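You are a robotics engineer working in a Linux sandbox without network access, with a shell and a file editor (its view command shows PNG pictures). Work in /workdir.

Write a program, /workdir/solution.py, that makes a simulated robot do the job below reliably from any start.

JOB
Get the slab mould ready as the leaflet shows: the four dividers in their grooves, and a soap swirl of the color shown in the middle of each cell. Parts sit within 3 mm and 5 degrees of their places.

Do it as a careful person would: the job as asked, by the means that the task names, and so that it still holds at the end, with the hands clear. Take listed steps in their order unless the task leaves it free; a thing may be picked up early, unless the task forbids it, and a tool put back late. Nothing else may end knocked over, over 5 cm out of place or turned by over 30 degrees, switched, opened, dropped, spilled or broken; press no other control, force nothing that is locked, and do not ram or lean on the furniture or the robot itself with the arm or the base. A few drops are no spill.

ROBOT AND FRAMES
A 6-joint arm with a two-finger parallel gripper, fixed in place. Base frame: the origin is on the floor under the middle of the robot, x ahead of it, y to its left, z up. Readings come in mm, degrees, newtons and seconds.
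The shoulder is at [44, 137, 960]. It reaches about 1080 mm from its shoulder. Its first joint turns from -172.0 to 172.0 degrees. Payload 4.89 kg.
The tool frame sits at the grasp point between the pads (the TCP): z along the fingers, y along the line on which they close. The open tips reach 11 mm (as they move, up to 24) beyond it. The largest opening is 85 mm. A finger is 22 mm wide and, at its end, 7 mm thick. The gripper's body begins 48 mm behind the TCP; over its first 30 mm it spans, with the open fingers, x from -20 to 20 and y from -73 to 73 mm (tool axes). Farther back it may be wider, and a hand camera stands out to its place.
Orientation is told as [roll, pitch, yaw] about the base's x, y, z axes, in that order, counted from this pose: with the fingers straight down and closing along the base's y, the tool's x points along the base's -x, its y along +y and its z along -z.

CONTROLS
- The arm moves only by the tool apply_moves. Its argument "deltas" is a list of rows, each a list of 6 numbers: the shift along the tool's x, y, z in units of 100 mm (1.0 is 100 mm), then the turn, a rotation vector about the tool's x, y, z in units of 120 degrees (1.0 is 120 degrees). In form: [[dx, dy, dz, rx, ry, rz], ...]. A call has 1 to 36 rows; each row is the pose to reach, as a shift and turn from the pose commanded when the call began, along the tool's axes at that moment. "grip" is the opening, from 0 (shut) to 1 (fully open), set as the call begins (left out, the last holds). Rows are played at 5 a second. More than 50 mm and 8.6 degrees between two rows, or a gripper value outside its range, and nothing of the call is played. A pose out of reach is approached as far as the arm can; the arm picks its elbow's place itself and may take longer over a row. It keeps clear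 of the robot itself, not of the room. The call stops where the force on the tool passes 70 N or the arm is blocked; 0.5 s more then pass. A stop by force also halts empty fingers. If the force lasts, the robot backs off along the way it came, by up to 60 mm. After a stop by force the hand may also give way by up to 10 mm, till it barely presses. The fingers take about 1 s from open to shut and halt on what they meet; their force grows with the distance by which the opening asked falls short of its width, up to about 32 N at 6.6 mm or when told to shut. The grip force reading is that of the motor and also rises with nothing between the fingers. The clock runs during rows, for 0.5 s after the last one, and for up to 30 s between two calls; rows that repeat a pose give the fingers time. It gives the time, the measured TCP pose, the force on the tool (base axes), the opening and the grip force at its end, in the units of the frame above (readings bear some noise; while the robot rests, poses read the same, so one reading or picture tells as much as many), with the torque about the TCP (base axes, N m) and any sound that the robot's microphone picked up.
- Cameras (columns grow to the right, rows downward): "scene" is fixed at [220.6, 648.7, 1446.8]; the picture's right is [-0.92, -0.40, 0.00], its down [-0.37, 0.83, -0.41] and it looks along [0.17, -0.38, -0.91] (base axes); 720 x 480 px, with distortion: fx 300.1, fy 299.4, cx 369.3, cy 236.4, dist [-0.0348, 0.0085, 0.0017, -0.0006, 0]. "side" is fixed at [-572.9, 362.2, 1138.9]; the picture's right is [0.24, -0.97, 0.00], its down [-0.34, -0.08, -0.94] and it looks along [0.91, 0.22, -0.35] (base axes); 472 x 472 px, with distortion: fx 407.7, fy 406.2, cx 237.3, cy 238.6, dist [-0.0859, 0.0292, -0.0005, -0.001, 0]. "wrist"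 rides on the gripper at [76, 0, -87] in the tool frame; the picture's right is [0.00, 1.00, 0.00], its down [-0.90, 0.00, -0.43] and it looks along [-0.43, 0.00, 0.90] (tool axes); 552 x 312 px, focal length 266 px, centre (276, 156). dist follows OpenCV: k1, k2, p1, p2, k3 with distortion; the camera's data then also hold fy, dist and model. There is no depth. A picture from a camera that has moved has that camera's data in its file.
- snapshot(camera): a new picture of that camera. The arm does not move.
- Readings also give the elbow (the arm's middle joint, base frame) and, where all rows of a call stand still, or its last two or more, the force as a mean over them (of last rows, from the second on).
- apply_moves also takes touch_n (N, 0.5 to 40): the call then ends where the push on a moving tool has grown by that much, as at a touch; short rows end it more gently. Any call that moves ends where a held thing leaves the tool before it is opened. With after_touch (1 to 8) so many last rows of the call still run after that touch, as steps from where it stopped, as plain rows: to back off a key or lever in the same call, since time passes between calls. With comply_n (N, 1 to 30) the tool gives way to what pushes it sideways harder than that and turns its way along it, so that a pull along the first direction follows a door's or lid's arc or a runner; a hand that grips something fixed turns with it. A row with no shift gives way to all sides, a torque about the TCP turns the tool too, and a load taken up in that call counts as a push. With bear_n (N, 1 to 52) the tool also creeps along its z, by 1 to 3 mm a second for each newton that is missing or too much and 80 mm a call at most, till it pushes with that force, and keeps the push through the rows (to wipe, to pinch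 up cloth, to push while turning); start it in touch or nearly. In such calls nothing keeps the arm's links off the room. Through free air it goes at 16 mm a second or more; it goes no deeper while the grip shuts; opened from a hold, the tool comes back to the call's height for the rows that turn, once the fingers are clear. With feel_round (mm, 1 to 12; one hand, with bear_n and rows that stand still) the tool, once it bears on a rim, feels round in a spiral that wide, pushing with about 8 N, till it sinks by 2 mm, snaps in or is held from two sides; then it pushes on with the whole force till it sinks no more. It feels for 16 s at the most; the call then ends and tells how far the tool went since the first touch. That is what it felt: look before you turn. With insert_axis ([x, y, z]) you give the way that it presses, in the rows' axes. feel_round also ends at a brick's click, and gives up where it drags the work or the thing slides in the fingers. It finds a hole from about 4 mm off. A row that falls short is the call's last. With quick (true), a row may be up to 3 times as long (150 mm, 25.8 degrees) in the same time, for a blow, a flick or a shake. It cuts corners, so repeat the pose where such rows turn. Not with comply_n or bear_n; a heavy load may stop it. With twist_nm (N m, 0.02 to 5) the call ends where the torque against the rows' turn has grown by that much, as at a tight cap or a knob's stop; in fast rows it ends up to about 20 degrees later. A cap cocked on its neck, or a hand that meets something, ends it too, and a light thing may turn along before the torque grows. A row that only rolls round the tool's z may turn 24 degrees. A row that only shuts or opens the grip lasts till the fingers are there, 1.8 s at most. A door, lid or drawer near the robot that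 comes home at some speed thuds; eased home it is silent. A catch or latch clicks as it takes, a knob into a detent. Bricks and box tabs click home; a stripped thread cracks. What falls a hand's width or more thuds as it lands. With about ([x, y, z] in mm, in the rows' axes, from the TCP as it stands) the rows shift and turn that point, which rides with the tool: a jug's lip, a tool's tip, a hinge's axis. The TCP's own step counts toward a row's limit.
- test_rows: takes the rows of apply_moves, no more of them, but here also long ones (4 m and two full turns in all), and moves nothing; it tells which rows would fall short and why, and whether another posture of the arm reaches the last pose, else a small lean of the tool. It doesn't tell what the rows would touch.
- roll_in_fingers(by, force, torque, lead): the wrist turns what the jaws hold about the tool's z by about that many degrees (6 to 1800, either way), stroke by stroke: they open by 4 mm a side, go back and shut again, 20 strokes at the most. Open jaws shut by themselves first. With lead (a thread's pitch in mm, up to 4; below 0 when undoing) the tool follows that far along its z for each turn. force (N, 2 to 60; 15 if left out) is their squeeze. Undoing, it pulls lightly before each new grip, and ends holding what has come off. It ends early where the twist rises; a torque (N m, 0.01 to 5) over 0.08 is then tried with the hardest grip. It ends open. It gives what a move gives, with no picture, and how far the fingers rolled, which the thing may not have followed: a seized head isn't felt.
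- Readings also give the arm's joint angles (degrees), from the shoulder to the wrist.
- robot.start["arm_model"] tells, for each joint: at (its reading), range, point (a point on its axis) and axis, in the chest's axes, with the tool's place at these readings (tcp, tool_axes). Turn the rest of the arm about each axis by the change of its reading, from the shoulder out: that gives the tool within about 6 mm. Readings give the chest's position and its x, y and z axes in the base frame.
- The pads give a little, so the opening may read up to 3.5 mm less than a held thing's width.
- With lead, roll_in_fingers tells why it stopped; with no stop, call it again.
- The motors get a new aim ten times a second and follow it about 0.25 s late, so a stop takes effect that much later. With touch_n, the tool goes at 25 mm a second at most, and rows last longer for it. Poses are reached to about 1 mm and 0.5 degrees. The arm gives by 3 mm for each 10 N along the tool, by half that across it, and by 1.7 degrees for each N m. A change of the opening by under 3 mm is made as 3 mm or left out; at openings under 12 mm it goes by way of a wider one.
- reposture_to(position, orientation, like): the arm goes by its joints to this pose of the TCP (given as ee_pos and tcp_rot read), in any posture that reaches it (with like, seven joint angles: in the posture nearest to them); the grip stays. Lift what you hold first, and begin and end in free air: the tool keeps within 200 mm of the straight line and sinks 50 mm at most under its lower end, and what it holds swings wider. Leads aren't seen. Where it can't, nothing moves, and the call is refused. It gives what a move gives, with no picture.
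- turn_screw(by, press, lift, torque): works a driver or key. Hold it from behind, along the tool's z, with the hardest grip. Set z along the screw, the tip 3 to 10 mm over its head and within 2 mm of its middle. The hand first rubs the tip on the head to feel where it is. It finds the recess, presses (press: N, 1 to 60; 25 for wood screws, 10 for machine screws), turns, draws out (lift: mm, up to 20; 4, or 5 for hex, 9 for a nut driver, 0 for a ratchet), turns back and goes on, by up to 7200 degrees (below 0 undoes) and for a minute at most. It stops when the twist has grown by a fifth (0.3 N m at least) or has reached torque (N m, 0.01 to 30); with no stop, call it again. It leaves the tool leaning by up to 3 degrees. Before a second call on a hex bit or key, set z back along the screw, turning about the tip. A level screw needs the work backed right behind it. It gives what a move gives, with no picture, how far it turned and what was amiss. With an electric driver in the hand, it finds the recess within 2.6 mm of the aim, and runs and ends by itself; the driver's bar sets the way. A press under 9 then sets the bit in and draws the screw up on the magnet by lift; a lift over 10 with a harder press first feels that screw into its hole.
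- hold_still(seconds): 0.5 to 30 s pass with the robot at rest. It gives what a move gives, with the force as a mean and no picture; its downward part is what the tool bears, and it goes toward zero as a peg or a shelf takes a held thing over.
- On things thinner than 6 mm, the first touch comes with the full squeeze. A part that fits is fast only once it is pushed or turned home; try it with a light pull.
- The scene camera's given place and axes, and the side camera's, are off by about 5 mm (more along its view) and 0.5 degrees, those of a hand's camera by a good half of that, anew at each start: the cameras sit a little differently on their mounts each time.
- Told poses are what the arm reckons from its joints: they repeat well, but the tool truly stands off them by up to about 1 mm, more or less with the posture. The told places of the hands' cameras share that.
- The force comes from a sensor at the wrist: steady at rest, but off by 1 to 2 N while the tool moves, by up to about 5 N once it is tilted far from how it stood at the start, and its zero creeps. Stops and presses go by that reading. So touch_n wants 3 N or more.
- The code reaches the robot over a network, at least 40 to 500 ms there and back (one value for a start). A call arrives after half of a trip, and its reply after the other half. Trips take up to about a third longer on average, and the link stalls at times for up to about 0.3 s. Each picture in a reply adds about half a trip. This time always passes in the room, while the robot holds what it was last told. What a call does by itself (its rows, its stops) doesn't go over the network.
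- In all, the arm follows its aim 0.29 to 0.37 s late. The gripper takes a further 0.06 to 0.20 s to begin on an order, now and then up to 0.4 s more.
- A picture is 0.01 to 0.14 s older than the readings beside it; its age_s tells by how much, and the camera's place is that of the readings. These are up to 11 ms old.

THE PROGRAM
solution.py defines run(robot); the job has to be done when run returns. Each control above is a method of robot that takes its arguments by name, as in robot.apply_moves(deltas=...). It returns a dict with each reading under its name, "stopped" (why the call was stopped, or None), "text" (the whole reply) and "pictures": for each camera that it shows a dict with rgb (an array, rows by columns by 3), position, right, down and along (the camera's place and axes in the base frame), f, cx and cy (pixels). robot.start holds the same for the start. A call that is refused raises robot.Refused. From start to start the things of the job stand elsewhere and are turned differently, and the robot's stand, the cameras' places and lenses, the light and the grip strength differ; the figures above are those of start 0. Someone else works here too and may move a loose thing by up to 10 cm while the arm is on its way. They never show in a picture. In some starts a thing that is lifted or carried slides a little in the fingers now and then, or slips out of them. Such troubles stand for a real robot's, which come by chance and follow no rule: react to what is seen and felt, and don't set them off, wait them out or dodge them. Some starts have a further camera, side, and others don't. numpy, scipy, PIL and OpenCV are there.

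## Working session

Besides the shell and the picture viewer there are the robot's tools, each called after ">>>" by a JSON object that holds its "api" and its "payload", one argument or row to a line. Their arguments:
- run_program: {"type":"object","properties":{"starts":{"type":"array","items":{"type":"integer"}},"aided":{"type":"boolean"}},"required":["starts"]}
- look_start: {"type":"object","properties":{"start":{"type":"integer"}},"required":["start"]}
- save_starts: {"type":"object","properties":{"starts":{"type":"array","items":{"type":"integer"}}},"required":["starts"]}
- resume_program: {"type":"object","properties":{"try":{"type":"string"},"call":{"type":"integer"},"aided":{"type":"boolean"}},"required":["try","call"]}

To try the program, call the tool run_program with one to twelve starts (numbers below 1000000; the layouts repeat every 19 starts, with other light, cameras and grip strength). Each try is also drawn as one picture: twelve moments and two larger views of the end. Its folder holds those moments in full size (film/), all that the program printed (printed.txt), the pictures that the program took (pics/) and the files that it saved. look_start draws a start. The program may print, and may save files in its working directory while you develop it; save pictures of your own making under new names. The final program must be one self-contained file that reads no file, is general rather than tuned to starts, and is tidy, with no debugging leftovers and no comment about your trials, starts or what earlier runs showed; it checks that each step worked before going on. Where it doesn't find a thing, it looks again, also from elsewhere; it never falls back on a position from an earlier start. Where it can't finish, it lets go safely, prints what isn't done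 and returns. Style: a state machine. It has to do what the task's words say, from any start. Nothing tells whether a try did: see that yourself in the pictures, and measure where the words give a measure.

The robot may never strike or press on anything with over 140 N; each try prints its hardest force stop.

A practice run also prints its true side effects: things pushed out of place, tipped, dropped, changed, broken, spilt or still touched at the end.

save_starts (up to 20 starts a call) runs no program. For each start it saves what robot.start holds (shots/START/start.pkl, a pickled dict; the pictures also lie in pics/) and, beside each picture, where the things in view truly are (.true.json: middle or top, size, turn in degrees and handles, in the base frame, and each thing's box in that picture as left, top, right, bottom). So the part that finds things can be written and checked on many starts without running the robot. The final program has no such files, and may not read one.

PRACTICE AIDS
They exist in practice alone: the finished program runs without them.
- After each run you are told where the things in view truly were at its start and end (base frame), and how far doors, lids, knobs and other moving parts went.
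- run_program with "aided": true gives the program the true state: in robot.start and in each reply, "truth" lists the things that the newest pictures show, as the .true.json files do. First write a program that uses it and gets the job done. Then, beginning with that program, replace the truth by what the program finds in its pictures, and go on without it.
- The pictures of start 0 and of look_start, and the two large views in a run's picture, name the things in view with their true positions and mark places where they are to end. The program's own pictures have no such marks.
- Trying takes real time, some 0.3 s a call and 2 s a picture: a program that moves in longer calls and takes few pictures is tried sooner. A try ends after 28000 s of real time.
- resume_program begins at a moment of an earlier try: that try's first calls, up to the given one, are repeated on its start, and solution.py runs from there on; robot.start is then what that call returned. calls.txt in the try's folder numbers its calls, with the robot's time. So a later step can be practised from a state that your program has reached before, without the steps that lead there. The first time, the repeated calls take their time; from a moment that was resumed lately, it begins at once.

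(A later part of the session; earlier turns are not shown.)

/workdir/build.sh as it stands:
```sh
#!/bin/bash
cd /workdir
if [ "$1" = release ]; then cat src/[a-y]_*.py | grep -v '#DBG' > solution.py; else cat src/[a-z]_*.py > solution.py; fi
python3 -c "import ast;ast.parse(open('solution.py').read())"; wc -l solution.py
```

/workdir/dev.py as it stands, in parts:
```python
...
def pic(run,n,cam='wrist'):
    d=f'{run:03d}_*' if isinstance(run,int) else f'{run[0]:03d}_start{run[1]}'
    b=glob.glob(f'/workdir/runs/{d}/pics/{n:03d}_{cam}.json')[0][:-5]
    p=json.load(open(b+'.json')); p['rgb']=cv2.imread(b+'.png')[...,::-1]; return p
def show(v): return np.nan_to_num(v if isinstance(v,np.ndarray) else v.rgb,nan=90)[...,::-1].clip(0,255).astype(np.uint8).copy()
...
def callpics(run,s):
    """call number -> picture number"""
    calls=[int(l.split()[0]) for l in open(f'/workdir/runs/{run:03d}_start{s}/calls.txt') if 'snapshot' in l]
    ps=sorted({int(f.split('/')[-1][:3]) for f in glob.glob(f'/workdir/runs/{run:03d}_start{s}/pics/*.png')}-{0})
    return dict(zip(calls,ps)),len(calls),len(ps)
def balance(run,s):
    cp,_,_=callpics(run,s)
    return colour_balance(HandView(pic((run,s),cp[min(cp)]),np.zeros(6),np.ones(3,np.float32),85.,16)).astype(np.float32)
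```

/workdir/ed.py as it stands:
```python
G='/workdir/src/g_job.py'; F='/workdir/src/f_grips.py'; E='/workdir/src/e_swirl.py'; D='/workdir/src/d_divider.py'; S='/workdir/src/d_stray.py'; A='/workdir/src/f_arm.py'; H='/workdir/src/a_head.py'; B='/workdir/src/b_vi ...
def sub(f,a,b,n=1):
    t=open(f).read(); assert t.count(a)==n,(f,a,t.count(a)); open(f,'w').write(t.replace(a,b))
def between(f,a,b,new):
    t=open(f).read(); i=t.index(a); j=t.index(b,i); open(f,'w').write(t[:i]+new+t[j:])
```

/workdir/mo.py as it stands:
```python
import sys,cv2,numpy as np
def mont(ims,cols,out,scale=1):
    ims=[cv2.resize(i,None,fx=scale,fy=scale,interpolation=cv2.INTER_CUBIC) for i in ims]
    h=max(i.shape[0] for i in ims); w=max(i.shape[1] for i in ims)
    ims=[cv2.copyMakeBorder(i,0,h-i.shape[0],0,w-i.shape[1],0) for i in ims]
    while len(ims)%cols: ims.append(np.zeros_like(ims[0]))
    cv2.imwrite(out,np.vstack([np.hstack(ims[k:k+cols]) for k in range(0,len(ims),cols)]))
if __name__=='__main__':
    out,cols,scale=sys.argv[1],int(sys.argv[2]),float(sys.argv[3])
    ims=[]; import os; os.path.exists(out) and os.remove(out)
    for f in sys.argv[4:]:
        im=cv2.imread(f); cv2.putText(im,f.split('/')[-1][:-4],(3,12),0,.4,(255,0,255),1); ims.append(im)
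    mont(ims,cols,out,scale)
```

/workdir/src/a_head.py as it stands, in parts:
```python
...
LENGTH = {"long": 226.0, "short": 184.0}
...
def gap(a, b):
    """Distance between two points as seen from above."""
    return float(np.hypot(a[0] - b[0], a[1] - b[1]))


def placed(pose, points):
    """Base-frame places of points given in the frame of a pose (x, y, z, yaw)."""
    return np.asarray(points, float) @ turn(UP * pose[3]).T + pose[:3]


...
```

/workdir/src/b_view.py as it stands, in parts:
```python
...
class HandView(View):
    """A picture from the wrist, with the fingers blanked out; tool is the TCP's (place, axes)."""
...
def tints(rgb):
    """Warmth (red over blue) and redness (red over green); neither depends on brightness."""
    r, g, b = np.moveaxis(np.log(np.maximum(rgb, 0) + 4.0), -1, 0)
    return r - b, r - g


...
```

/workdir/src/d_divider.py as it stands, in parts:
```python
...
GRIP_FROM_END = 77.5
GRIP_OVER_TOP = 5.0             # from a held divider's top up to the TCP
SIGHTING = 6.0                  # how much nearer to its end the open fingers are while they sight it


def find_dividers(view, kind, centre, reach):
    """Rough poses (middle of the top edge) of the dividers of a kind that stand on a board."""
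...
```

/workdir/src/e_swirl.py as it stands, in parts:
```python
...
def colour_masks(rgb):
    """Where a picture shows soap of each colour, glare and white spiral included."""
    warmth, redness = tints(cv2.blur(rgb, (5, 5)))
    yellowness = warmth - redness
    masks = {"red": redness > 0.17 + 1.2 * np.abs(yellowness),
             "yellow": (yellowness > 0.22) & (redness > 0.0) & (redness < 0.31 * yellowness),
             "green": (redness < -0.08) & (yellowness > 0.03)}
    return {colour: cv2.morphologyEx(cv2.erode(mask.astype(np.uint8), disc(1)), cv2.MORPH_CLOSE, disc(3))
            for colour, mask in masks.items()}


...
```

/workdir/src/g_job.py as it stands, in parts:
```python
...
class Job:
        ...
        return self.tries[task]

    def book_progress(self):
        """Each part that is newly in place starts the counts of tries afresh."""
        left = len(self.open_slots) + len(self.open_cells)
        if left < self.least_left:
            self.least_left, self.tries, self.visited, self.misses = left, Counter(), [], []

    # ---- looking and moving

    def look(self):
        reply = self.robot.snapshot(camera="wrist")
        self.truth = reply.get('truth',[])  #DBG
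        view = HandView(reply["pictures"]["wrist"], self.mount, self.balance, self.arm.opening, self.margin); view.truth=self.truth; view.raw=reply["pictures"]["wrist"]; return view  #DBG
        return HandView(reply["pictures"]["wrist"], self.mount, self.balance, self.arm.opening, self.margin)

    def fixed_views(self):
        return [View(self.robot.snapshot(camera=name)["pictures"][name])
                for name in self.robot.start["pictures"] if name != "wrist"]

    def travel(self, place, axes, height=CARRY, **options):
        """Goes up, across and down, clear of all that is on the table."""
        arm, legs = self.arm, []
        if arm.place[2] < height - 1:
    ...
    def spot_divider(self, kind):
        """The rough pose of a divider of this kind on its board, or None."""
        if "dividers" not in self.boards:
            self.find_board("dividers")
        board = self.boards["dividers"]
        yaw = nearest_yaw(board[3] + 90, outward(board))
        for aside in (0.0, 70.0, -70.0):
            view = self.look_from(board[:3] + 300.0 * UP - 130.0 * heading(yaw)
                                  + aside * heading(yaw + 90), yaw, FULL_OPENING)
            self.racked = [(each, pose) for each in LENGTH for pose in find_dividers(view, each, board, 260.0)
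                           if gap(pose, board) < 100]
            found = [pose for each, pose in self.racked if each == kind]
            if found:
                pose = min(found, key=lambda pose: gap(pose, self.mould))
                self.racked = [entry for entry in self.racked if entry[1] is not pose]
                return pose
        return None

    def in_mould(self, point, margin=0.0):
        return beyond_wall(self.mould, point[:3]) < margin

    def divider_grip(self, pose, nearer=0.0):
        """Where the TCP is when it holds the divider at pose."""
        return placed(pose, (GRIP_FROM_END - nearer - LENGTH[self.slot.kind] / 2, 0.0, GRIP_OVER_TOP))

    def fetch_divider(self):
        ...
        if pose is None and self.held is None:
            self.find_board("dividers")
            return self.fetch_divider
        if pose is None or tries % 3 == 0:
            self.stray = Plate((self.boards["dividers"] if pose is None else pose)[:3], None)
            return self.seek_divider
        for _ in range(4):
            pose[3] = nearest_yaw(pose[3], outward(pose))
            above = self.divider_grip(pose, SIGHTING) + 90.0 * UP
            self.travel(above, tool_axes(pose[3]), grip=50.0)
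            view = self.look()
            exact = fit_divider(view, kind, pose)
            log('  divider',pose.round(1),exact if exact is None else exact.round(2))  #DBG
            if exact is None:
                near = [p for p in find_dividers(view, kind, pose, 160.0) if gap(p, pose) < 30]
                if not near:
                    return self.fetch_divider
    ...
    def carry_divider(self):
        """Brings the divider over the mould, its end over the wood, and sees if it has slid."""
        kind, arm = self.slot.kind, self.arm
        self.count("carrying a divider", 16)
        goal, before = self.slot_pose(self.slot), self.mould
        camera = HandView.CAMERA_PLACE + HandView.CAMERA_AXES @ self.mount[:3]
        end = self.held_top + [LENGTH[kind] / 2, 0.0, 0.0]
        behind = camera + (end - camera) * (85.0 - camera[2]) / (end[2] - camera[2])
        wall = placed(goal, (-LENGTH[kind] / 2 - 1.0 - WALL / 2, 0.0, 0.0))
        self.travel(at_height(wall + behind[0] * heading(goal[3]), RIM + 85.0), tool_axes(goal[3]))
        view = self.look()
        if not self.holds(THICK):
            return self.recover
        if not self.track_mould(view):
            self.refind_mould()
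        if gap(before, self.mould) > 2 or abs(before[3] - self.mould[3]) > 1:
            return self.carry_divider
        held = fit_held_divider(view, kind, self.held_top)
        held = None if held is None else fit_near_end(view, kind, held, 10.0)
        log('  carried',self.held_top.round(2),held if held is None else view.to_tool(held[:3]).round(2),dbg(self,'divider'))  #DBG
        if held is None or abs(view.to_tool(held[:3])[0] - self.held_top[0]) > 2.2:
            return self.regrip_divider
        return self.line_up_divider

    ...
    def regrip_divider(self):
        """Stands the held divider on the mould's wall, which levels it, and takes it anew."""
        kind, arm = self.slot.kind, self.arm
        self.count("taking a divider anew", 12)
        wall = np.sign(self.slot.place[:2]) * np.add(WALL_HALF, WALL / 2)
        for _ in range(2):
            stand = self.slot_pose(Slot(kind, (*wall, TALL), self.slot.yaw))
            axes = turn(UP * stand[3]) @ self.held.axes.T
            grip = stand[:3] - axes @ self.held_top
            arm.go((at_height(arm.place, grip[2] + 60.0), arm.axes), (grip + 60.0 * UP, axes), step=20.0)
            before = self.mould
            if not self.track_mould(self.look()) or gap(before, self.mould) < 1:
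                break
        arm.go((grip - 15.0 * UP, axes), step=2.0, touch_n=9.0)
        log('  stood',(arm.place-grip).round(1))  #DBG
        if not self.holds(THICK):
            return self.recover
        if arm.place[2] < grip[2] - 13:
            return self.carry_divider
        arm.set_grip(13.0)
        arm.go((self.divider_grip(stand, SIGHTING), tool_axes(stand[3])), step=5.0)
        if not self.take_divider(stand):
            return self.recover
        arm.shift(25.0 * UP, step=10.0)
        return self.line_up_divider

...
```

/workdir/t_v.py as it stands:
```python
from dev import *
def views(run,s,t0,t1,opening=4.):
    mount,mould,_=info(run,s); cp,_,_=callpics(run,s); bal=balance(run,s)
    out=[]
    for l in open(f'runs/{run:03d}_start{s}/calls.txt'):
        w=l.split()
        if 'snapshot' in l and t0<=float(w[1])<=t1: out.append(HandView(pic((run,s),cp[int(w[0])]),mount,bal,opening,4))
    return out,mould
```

View /workdir/v/show.png

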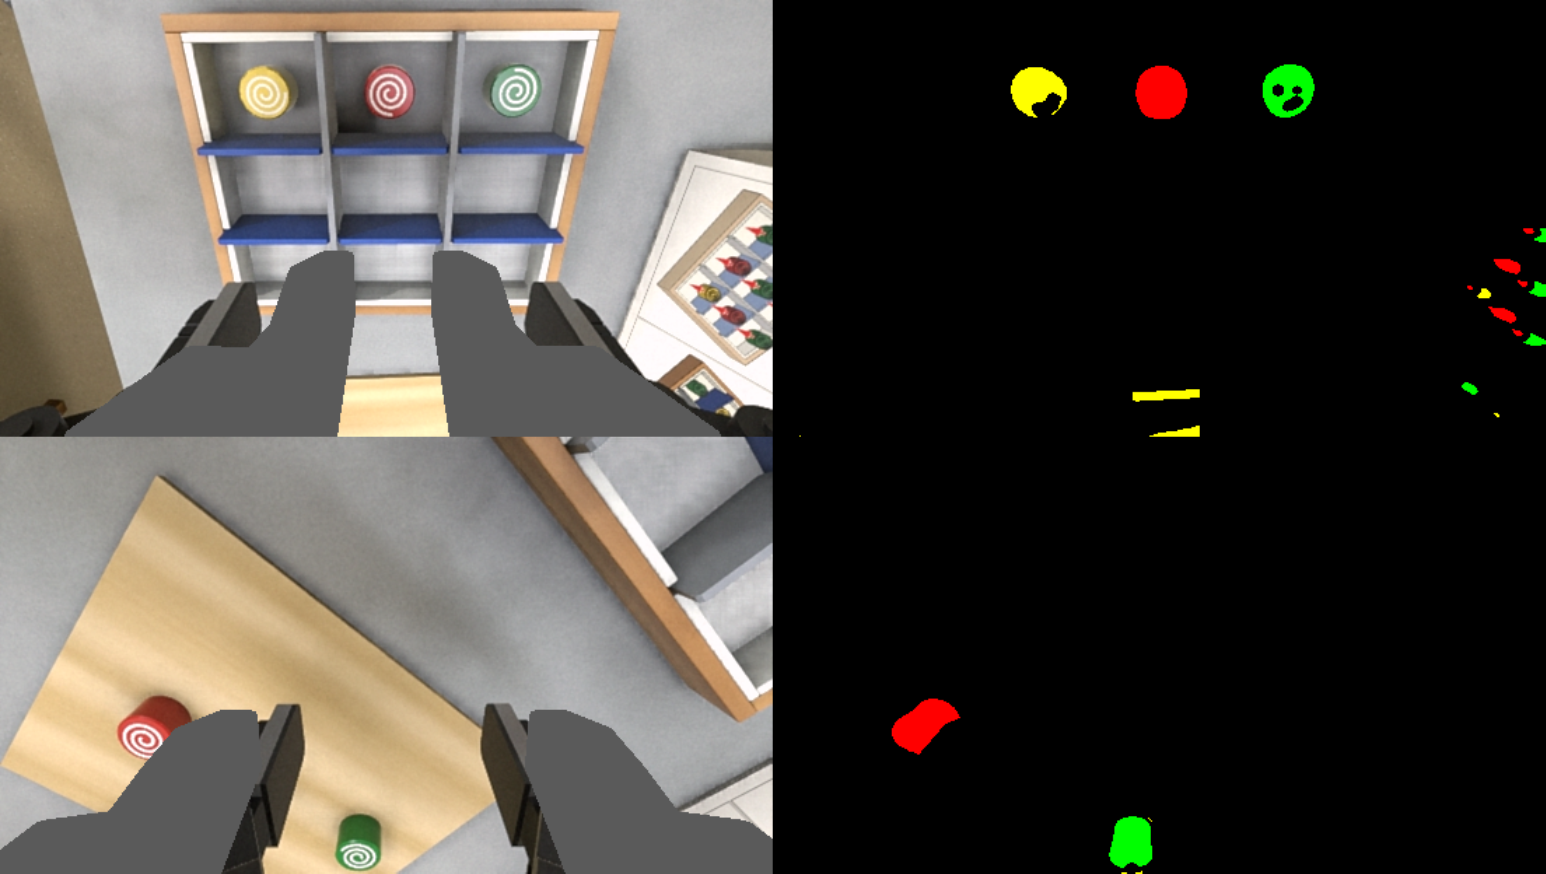

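```bash
cd /workdir && cat > t_y.py <<'EOF'
from dev import *
rows=[]
for run,s in [(33,43),(32,33),(33,38),(33,44),(32,27)]:
    cp,_,_=callpics(run,s); bal=balance(run,s); Y=[]
    for c,n in list(cp.items())[30::3]:
        try: p=pic((run,s),n)
        except Exception: continue
        rgb=p['rgb'].astype(np.float32)*bal
        m=colour_masks(rgb)['yellow']; b=cv2.blur(rgb,(5,5)); w,r=tints(b)
        cnt,lab=cv2.connectedComponents(m)
        for k in range(1,cnt):
            q=lab==k
            if q.sum()>60: Y.append((n,q.sum(),*np.percentile(b[...,0][q],[10,50,90]),*np.percentile((w-r)[q],[10,50,90])))
    Y=np.array(Y); print(run,s,bal,len(Y))
    print(Y[Y[:,3]>228][:14])
EOF
python3 t_y.py
```

```text
33 43 [1.02 0.99 0.99] 30
[[ 137.   1968.    146.02  233.13  243.77    0.31    0.58    1.19]
 [ 137.   1713.    137.36  245.23  255.77    0.32    0.79    1.32]
 [ 277.    819.    157.86  239.21  249.15    0.25    0.37    0.58]
 [ 277.    821.    258.61  258.98  259.18    0.22    0.23    0.24]
 [ 277.    664.    258.37  258.78  259.06    0.22    0.23    0.24]
 [ 300.   2042.    110.12  241.98  252.47    0.29    0.45    1.09]
 [ 300.     97.    258.47  258.9   259.18    0.24    0.25    0.26]
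 [ 300.    186.    258.19  258.61  258.98    0.24    0.25    0.26]
 [ 300.    562.    258.13  258.69  259.1     0.22    0.23    0.25]
 [ 337.   7795.    100.02  229.94  250.15    0.2     0.67    1.23]]
32 33 [0.93 0.99 1.09] 62
[[ 115.     76.    237.72  237.83  237.94    0.22    0.23    0.23]
 [ 128.    149.    237.67  237.9   238.02    0.22    0.22    0.23]
 [ 128.    134.    237.83  237.94  238.05    0.23    0.23    0.24]
 [ 128.     62.    237.76  237.9   238.02    0.23    0.23    0.24]
 [ 152.    150.    237.86  238.02  238.05    0.22    0.22    0.23]
 [ 152.    104.    237.79  237.9   238.05    0.23    0.23    0.24]
 [ 165.    132.    237.98  238.02  238.09    0.22    0.23    0.23]
 [ 188.    501.    237.72  237.9   238.05    0.22    0.23    0.23]
 [ 211.    184.    237.72  237.98  238.05    0.23    0.24    0.27]
 [ 211.   5216.    237.6   237.83  238.02    0.23    0.26    0.3 ]
 [ 211.    107.    237.72  238.02  238.09    0.23    0.23    0.24]
 [ 211.    334.    237.6   237.87  237.98    0.23    0.24    0.25]
 [ 298.    471.    237.79  237.94  238.05    0.22    0.23    0.23]
 [ 312.   2277.    237.68  237.87  238.02    0.22    0.23    0.24]]
33 38 [0.93 0.98 1.1 ] 33
[[155.   152.   235.85 236.15 236.48   0.22   0.22   0.23]]
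33 44 [0.93 0.98 1.11] 23
[]
32 27 [0.98 0.97 1.05] 26
[]
```

```bash
cd /workdir && python3 - <<'EOF'
from ed import *
sub(E,'''    warmth, redness = tints(cv2.blur(rgb, (5, 5)))
    yellowness = warmth - redness
''','''    rgb = cv2.blur(rgb, (5, 5))
    warmth, redness = tints(rgb)
    yellowness = warmth - redness
    burnt_out = rgb[..., 0] > 0.99 * np.nanmax(rgb[..., 0])     # there, pale wood looks yellow
''')
sub(E,'(yellowness > 0.22) & (redness > 0.0)','(yellowness > 0.22 + 0.15 * burnt_out) & (redness > 0.0)')
EOF
python3 t_y.py; ./build.sh
```

```text
33 43 [1.02 0.99 0.99] 25
[[ 137.   1968.    146.02  233.13  243.77    0.31    0.58    1.19]
 [ 137.   1713.    137.36  245.23  255.77    0.32    0.79    1.32]
 [ 277.    819.    157.86  239.21  249.15    0.25    0.37    0.58]
 [ 300.   2042.    110.12  241.98  252.47    0.29    0.45    1.09]
 [ 337.   7795.    100.02  229.94  250.15    0.2     0.67    1.23]]
32 33 [0.93 0.99 1.09] 45
[]
33 38 [0.93 0.98 1.1 ] 32
[]
33 44 [0.93 0.98 1.11] 23
[]
32 27 [0.98 0.97 1.05] 26
[]
2091 solution.py
```

```bash
cd /workdir && for s in 39 47; do echo == $s; sed -n 1,48p runs/033_start$s/log.txt | cut -c1-170; done; echo == 45; sed -n 1,85p runs/033_start45/log.txt | cut -c1-200
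```

```text
== 39
STATE survey 0.0
STATE calibrate_camera 5.8
  calibrated [ 1.87 -1.24 -0.71 -0.07 -0.26  0.15] [359.97 686.18 777.    16.78] 0.18 [1.02 0.97 1.01]
  from_end 79.0
STATE inspect 22.6
STATE fetch_divider 24.6
  divider [130.2 646.2 786.   83.3] [127.01 636.72 786.    83.58]
  astride [127.01 636.72 786.    83.58] [127.07 637.52 786.    83.62]
STATE carry_divider 42.7
  carried [-34.27   0.     4.5 ] [-32.87   0.09   4.5 ] [(array([-33.2,  -0.1,  28.1]), 4)]
STATE line_up_divider 45.8
  error [ 0.25 -0.08] 0.16 [0. 0. 0.] 0.0 [-34.27  -0.03   4.5 ] []
STATE seat_divider 50.0
  seat depth 1.0 [-0.3  0.1  1.5] 4.0
STATE inspect 64.0
STATE fetch_divider 67.7
  divider [ 79.4 651.6 786.   83.4] [ 77.33 642.65 786.    83.61]
  astride [ 77.33 642.65 786.    83.61] [ 77.35 643.36 786.    83.68]
STATE carry_divider 85.7
  carried [-34.34   0.     4.66] [-32.94   0.16   4.66] [(array([-32.8,   0.4,  37.8]), 0)]
STATE line_up_divider 88.8
  error [0.72 0.06] 0.0 [0. 0. 0.] 0.0 [-34.34   0.19   4.66] []
STATE seat_divider 93.0
  seat depth 12.6 [ 0.  -0.2  0.6] 4.0
STATE regrip_divider 105.5
  MOULD MOVED [359.89 685.99 777.18  16.79] [358.7  685.87 776.88  16.68]
  stood [ 0.   0.  12.9]
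  astride [386.68 592.47 816.88  16.68] [385.58 592.19 816.88  16.68]
STATE line_up_divider 126.1
  error [-0.22  0.12] 0.03 [0. 0. 0.] 0.0 [-33.79  -0.06   4.92] [(array([-34.3,  -0.1,  24.3]), 0)]
STATE seat_divider 129.8
  seat depth -0.3 [-0.2 -0.2  0.5] 4.0
STATE inspect 144.2
STATE fetch_divider 147.9
  divider [ 27.1 656.9 786.   83.8] [ 27.42 648.15 786.    83.59]
  astride [ 27.42 648.15 786.    83.59] [ 27.57 649.04 786.    83.56]
STATE carry_divider 165.9
  carried [-12.61   0.     5.62] [-11.61  -0.05   5.62] [(array([-11.9,   0.3,  25.3]), 0)]
STATE line_up_divider 169.2
  error [-0.39 -0.06] 0.2 [0. 0. 0.] 0.0 [-12.61   0.07   5.62] [(array([-12. ,   0.1,  25.2]), 0)]
STATE seat_divider 173.4
  seat depth -0.1 [0.2 1.8 6.4] 4.0
STATE inspect 188.2
STATE fetch_divider 190.0
  divider [-22.8 663.  786.   83.8] [-22.15 653.75 786.    83.53]
  astride [-22.15 653.75 786.    83.53] [-21.95 653.61 786.    83.54]
STATE carry_divider 208.2
  carried [-13.49   0.     5.15] [-12.99  -0.     5.15] [(array([-13.9,  -0.4,  25.5]), 0)]
== 47
STATE survey 0.0
STATE calibrate_camera 5.2
  calibrated [-1.02  4.07 -0.64 -0.31  0.24  0.31] [304.74 582.26 777.     2.64] 0.2 [0.94 0.97 1.1 ]
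  from_end 74.97457545368474
STATE inspect 20.7
STATE fetch_divider 24.2
  divider [ 84.2 535.6 786.   97.8] [ 82.96 526.56 786.    98.06]
  astride [ 82.96 526.56 786.    98.06] [ 82.88 527.23 786.    98.12]
STATE carry_divider 41.0
  carried [-37.87   0.     5.2 ] [-37.17  -0.59   5.2 ] [(array([-36.2,   0.6,  28.8]), 4)]
STATE line_up_divider 44.6
  error [-0.73  0.06] 0.15 [1. 0. 0.] 0.0 [-37.87  -0.5    5.2 ] []
  error [0.09 0.64] 0.15 [ 0. -1.  0.] 0.0 [-37.87  -0.45   5.2 ] []
  error [-0.16 -0.68] 0.07 [0. 1. 0.] 0.0 [-37.87  -0.5    5.2 ] []
  error [ 0.64 -0.16] 0.15 [-1.  0.  0.] 0.0 [-37.87  -0.51   5.2 ] []
STATE seat_divider 55.2
  seat depth 17.6 [ 2.1  0.  -0.2] 4.1
STATE regrip_divider 66.4
  stood [-0.  -0.   0.4]
  astride [299.65 679.76 817.3    2.66] [299.74 679.97 817.3    2.61]
STATE line_up_divider 85.2
  error [-0.22 -0.67] 0.16 [0. 1. 0.] 0.0 [-38.    -0.43   4.63] [(array([-37.2,   0.3,  24.6]), 0)]
  error [-0.08  0.76] 0.15 [ 0. -1.  0.] 0.0 [-38.    -0.43   4.63] [(array([-37.3,   1.2,  24.5]), 0)]
  error [-0.3  -0.18] 0.15 [0. 0. 0.] 0.0 [-38.    -0.44   4.63] [(array([-37.5,   0.7,  24.5]), 0)]
STATE seat_divider 92.1
  seat depth 0.2 [0.  0.1 0.6] 4.1
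STATE inspect 106.0
STATE fetch_divider 109.6
  divider [ 33.  528.4 786.   97.8] [ 33.32 519.52 786.    98.07]
  astride [ 33.32 519.52 786.    98.07] [ 33.28 520.42 786.    98.05]
STATE carry_divider 126.3
  carried [-37.95   0.     4.87] [-37.35  -0.51   4.86] [(array([-36.9,   0.4,  25. ]), 0)]
STATE line_up_divider 130.0
  error [-0.85  0.17] 0.03 [1. 0. 0.] 0.0 [-37.95  -0.45   4.87] [(array([-37. ,   0.4,  24.8]), 0)]
  error [-0.26 -0.61] 0.05 [0. 1. 0.] 0.0 [-37.95  -0.44   4.87] [(array([-36.4,   0.8,  24.7]), 0)]
  error [-0.05  0.79] 0.03 [ 0. -1.  0.] 0.0 [-37.95  -0.44   4.87] [(array([-36.4,   0.8,  24.5]), 0)]
  error [ 0.52 -0.02] 0.06 [-1.  0.  0.] 0.0 [-37.95  -0.44   4.87] [(array([-36.9,   0.5,  24.6]), 0)]
STATE seat_divider 140.6
  seat depth -0.4 [-1.3 -1.1  6.6] 4.1
STATE inspect 154.5
STATE fetch_divider 158.1
  divider [-18.6 520.4 786.   98.1] [-16.09 512.39 786.    98.12]
  astride [-16.09 512.39 786.    98.12] [-16.3  514.   786.    98.02]
STATE carry_divider 175.0
  carried [-17.19   0.     4.3 ] [-16.59  -0.35   4.3 ] [(array([-16.4,   0.7,  24.1]), 0)]
STATE line_up_divider 178.2
  error [-0.74 -0.52] 0.44 [0. 1. 0.] 0.5 [-17.19  -0.39   4.3 ] [(array([-16.8,   1. ,  24.3]), 0)]
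  error [ 0.31 -0.62] -0.05 [-1.  0.  0.] 0.0 [-17.19  -0.38   4.3 ] [(array([-16.7,   0.2,  24.3]), 0)]
== 45
STATE survey 0.0
STATE calibrate_camera 5.3
  calibrated [ 2.14 -1.64 -3.5  -0.09  0.4  -0.22] [ 655.11  321.96  777.   -150.32] 0.16 [0.95 0.97 1.09]
  from_end 79.0
STATE inspect 19.4
STATE fetch_divider 24.9
  divider [433.7 534.7 786.   63.2] [426.93 527.09 786.    63.51]
  divider [426.9 527.1 786.   63.5] [426.94 527.29 786.    63.54]
  astride [426.94 527.29 786.    63.54] [426.72 527.12 786.    63.57]
STATE carry_divider 43.4
  carried [-34.02   0.     4.72] [-33.35  -0.11   4.72] [(array([-34.5,   0.7,  24.7]), 0)]
STATE line_up_divider 46.3
  error [ 0.66 -0.2 ] 0.0 [-1.  0.  0.] 0.0 [-34.02  -0.14   4.72] [(array([-33.9,   0.4,  25.1]), 0)]
  error [-0.04  0.97] 0.02 [ 0. -1.  0.] 0.0 [-34.02  -0.15   4.72] [(array([-34.5,   0.7,  25.1]), 0)]
  error [-0.24 -0.03] 0.01 [0. 0. 0.] 0.0 [-34.02  -0.16   4.72] [(array([-34. ,   0.8,  25. ]), 0)]
STATE seat_divider 52.8
  seat depth -0.1 [-0.3 -0.4  1.7] 4.0
STATE inspect 66.3
STATE fetch_divider 69.8
STATE seek_divider 77.5
  MOULD MOVED [ 654.48  322.18  776.96 -150.45] [ 652.64  323.15  778.74 -150.52]
  MOULD MOVED [ 654.48  322.18  776.96 -150.45] [ 650.48  325.51  779.91 -150.41]
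  plates 0  | 0.48 [472. 505. 766.] e=0.4 tilt 0/0 | 0.46 [480. 500. 757.] x
  MOULD MOVED [ 650.48  325.51  779.91 -150.41] [ 654.98  321.95  777.3  -150.46]
  MOULD MOVED [ 654.98  321.95  777.3  -150.46] [ 653.85  322.39  777.94 -150.42]
  plates 1  | 0.55 [472. 505. 765.] e=0.5 tilt 0/0
STATE pick_divider 116.7
  pick 1 [471.8  505.04 798.33] [ 0.01 -0.    0.   63.44] (np.float64(20.011039381525364), 4.0, np.float64(3.70434038541145e-05)) 0.0
  reached 7.1
  shut 4.0
STATE regrip_divider 142.1
  stood [-0.  -0.  -0.9]
  astride [606.91 406.78 817.3   29.54] [606.54 406.67 817.3   29.7 ]
STATE line_up_divider 163.3
  error [ 1.02 -0.48] -0.12 [-1.  0.  0.] 0.0 [-34.33  -0.1    5.07] []
  error [0.33 0.67] -0.08 [ 0. -1.  0.] 0.0 [-34.33  -0.11   5.07] []
  error [ 0.13 -0.35] -0.05 [0. 0. 0.] 0.0 [-34.33  -0.11   5.07] []
STATE seat_divider 169.7
  seat depth 0.1 [-0.1 -0.4  0.7] 4.0
STATE inspect 183.2
STATE fetch_divider 186.7
  divider [386.5 557.  786.   63.4] [382.31 549.37 786.    63.49]
  astride [382.31 549.37 786.    63.49] [382.99 551.3  786.    63.44]
STATE carry_divider 203.9
  carried [-13.37   0.     5.23] None [(array([-10.7,   0.3,  25.3]), 1)]
STATE regrip_divider 208.3
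  stood [-0. -0. -0.]
  astride [757.12 379.96 817.1  -60.38] [755.86 382.27 817.1  -60.38]
STATE line_up_divider 227.2
  error [ 0.34 -0.43] 0.16 [0. 1. 0.] 0.0 [-13.21  -0.19   4.95] [(array([-13.5,  -0.5,  25.3]), 0)]
  error [-1.07 -0.1 ] 0.18 [ 1. -1.  0.] 0.0 [-13.21  -0.21   4.95] []
  error [0.13 0.68] 0.2 [-1.  0.  0.] 0.0 [-13.21  -0.19   4.95] []
  error [-0.1 -0.3] 0.21 [0. 0. 0.] 0.0 [-13.21  -0.22   4.95] []
STATE seat_divider 235.4
  seat depth -0.0 [0.2 0.4 1.1] 4.0
STATE inspect 248.8
STATE fetch_divider 250.3
  divider [340.1 579.2 786.   63.4] [337.34 571.64 786.    63.46]
  astride [337.34 571.64 786.    63.46] [338.29 573.32 786.    63.49]
STATE carry_divider 267.6
  carried [-12.94   0.     5.02] None [(array([-11. ,  -0.4,  24.8]), 0)]
STATE regrip_divider 271.9
  stood [-0.  -0.  -0.4]
  astride [551.36 263.09 817.2  -60.34] [550.46 264.96 817.2  -60.47]
STATE line_up_divider 291.0
  error [-0.34  0.15] 0.05 [0. 0. 0.] 0.0 [-13.03  -0.19   4.63] [(array([-13.6,  -0.6,  24.9]), 0)]
STATE seat_divider 294.6
  seat depth 0.4 [ 0.1 -0.2  0.8] 4.0
STATE inspect 307.9
STATE choose_swirl 311.6
STATE seek_swirls 311.6
  swirls [('r', 722, 95), ('r', 758, 37), ('y', 774, 139), ('y', 819, 81), ('g', 885, 130), ('y', 865, 30), ('g', 923, 81), ('r', 800, -14), ('g', 810, 200)]
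STATE choose_swirl 314.4
STATE fetch_swirl 314.4
  swirl ('yellow', array([775.1, 139.2, 755.9]), 0.5) [('y', [774.0, 140.0, 757.0], 0, -35)]
STATE take_swirl 316.5
  grip [775.1 139.2 773.9] [ 0.   0.   0.  -0.8] 41.0 1 0.0 0.0
  shut 30.0
STATE set_swirl 335.6
  in hand [ 0.3  0.  18.1] (array([ 0. , -0.1, 18.1]), 1.6) 30.0 [(array([ 1.5,  0.3, 17.2]), 0)]
  lowered [-0.   0.1 -1.1] 30.0
  standing (array([-0.5,  0.8, -0.1]), 0.8)
STATE inspect 351.5
  cell (74.0, -60.0) yellow [-0.5  1.1 -0.1] 1.0 0.97
STATE choose_swirl 353.2
```

```bash
cd /workdir && cat > t_q.py <<'EOF'
from t_v import *
run,s=33,45
vs=views(run,s,69,78,85.)[0][:2]+views(run,s,195,199,22.)[0][-1:]+views(run,s,204,209,4.)[0][-1:]
print(balance(run,s),len(vs))
ims=[show(v) for v in vs]
cv2.imwrite('v/show.png',cv2.resize(np.vstack([np.hstack(ims[:2]),np.hstack(ims[2:4])]),None,fx=1.5,fy=1.5))
for v in vs[:2]:
    for k in LENGTH: print(k,find_dividers(v,k,np.array([400,550,746.]),260.))
EOF
python3 t_q.py
```

```text
[0.95 0.97 1.09] 4
long []
short []
long [array([477.71, 512.65, 786.  ,  63.31])]
short [array([386.66, 556.92, 786.  ,  63.65]), array([340.8 , 581.1 , 786.  ,  63.43])]
```

View /workdir/v/show.png

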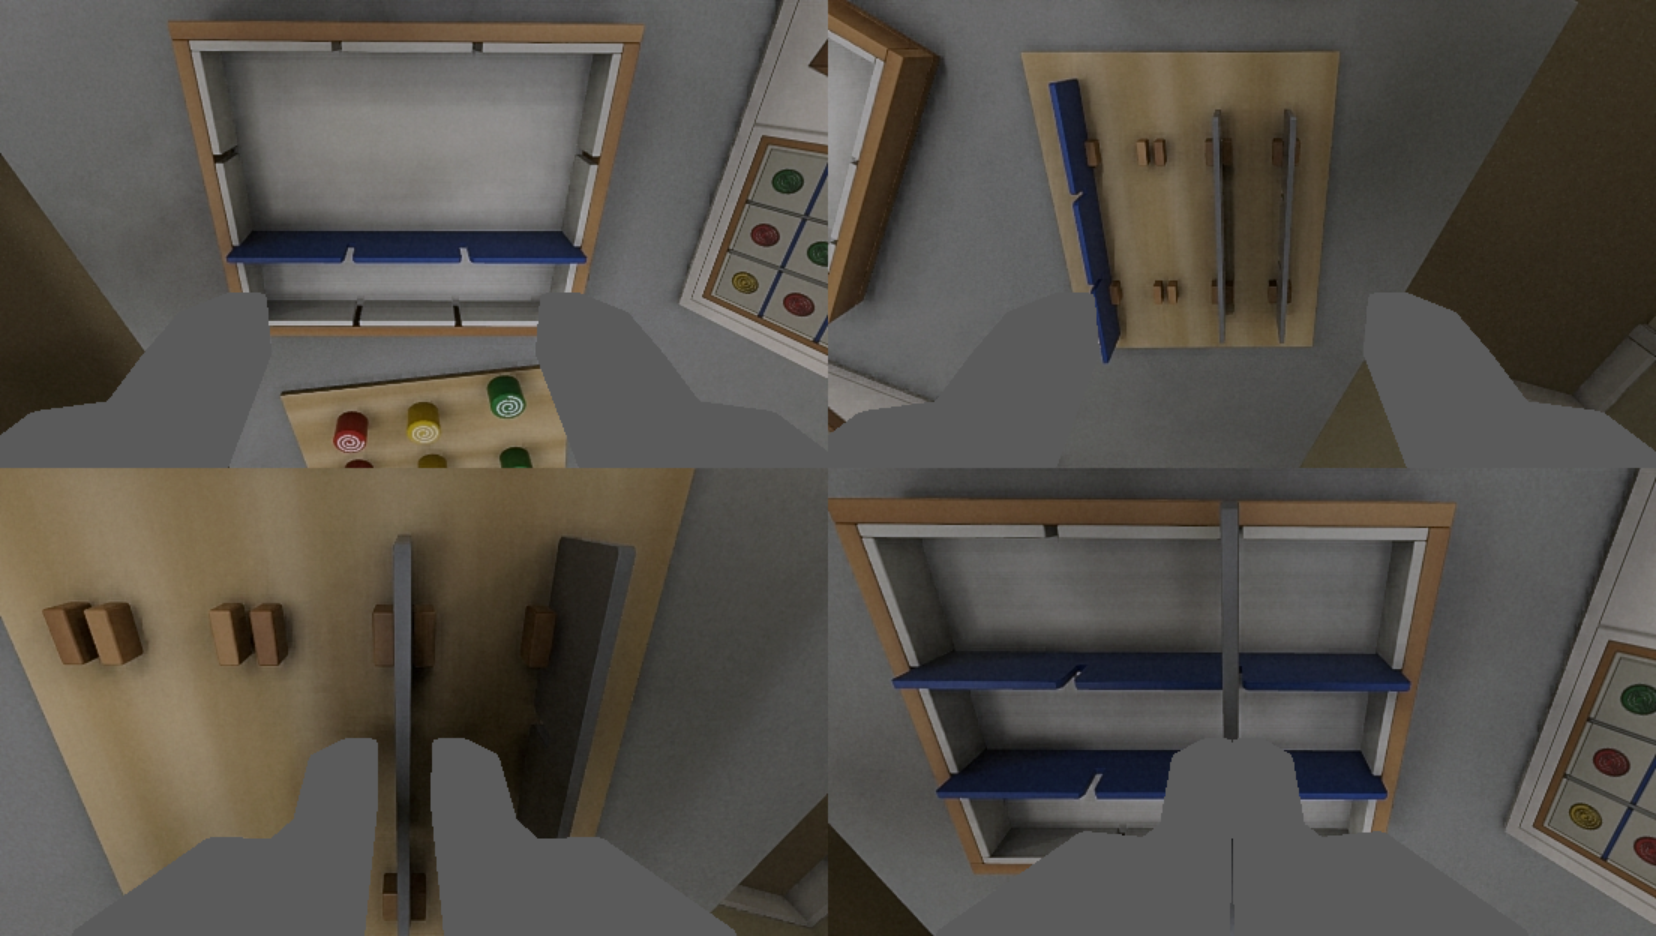

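```bash
cd /workdir && python3 - <<'EOF'
from ed import *
sub(D,'SIGHTING = 6.0                  # how much nearer to its end the open fingers are while they sight it\n','')
sub(G,'''    def divider_grip(self, pose, nearer=0.0):
        """Where the TCP is when it holds the divider at pose."""
        return placed(pose, (GRIP_FROM_END - nearer - LENGTH[self.slot.kind] / 2, 0.0, GRIP_OVER_TOP))
''','''    def divider_grip(self, pose, from_end=GRIP_FROM_END):
        """Where the TCP is when it holds the divider at pose."""
        return placed(pose, (from_end - LENGTH[self.slot.kind] / 2, 0.0, GRIP_OVER_TOP))

    def sighting_grip(self, pose):
        """The grip that has the hand's camera right over the divider's end."""
        return self.divider_grip(pose, self.camera[0])
''')
sub(G,'self.divider_grip(pose, SIGHTING)','self.sighting_grip(pose)',2)
sub(G,'self.divider_grip(stand, SIGHTING)','self.sighting_grip(stand)')
sub(G,'''        camera = HandView.CAMERA_PLACE + HandView.CAMERA_AXES @ self.mount[:3]
        end = self.held_top + [LENGTH[kind] / 2, 0.0, 0.0]
''','''        camera, end = self.camera, self.held_top + [LENGTH[kind] / 2, 0.0, 0.0]
''')
sub(G,'''    # ---- looking and moving

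''','''    # ---- looking and moving

    @property
    def camera(self):
        """The place of the hand's camera in the tool frame."""
        return HandView.CAMERA_PLACE + HandView.CAMERA_AXES @ self.mount[:3]

''')
sub(G,'if gap(pose, board) < 100]','if gap(pose, board) < 130 and not self.in_mould(pose, 20.0)]')
EOF
grep -n "SIGHTING" src/*.py; ./build.sh; cat src/c_mould.py | head -60
```

```text
2098 solution.py

# ---------------------------------------------------------------- edges, and the mould

Edges = namedtuple("Edges", "points seen normals")
MOUNT_SPREAD = np.array([10.0, 10.0, 30.0, 1.0, 1.0, 1.0])


def edge_profiles(view, points, tangents, outward, reach):
    """Colour profiles across model edges: the steps (px), profiles, picture places and normals."""
    uv = view.project(points)
    along = unit(view.project(points + tangents) - uv + 1e-9)
    normals = along[:, ::-1] * [-1, 1]
    normals *= np.sign(((view.project(points + outward) - uv) * normals).sum(1))[:, None]
    steps = np.arange(-reach - 3.0, reach + 3.01, 0.25)
    line = uv[:, None] + steps[:, None] * normals[:, None]
    profiles = np.mean([view.pixels(line + k * along[:, None]) for k in (-1, 0, 1)], 0)
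    return steps, profiles, uv, normals


def slope(profiles):
    return 4 * gaussian_filter1d(profiles, 3, axis=1, order=1)


def peaks(steps, strength):
    """Sub-pixel place and height of each row's highest peak; the height is 0 if there is none."""
    inner = np.nan_to_num(strength[:, 11:-11])
    rows, top = np.arange(len(inner)), inner.argmax(1)
    k = top.clip(1, inner.shape[1] - 2)
    a, b, c = inner[rows, k - 1], inner[rows, k], inner[rows, k + 1]
    shift = np.clip(0.5 * (a - c) / np.minimum(a - 2 * b + c, -1e-9), -1, 1)
    clear = (top == k) & np.isfinite(strength[:, 11:-11]).all(1)
    return steps[11 + k] + 0.25 * shift, b * clear


def misfit(view, pose, edges):
    """Distances in pixels from the seen edges to those of a model at pose."""
    return ((edges.seen - view.project(placed(pose, edges.points))) * edges.normals).sum(1)


def beyond_wall(mould, points):
    """How far points are outside the inner faces of the mould's wooden walls, seen from above."""
    return (np.abs(local(mould, points)[..., :2]) - WALL_HALF).max(-1)


def rim_model():
    """Points and outward normals of the seam between liner and wood, and of the walls' outside."""
    points, normals, outer = [], [], []
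    for axis in (0, 1):
        for sign in (-1, 1):
            normal = sign * np.eye(3)[axis]
            for t in np.arange(8.0 - WALL_HALF[1 - axis], WALL_HALF[1 - axis] - 7.0, 4.0):
                if abs(abs(t) - PITCH[1 - axis] / 2) > 6:
                    for out in (0.0, WALL):
                        points.append(normal * (WALL_HALF[axis] + out) + t * np.eye(3)[1 - axis])
                        normals.append(normal)
                        outer.append(out > 0)
    return np.array(points), np.array(normals), np.array(outer)


def rim_edges(view, pose, reach):
```

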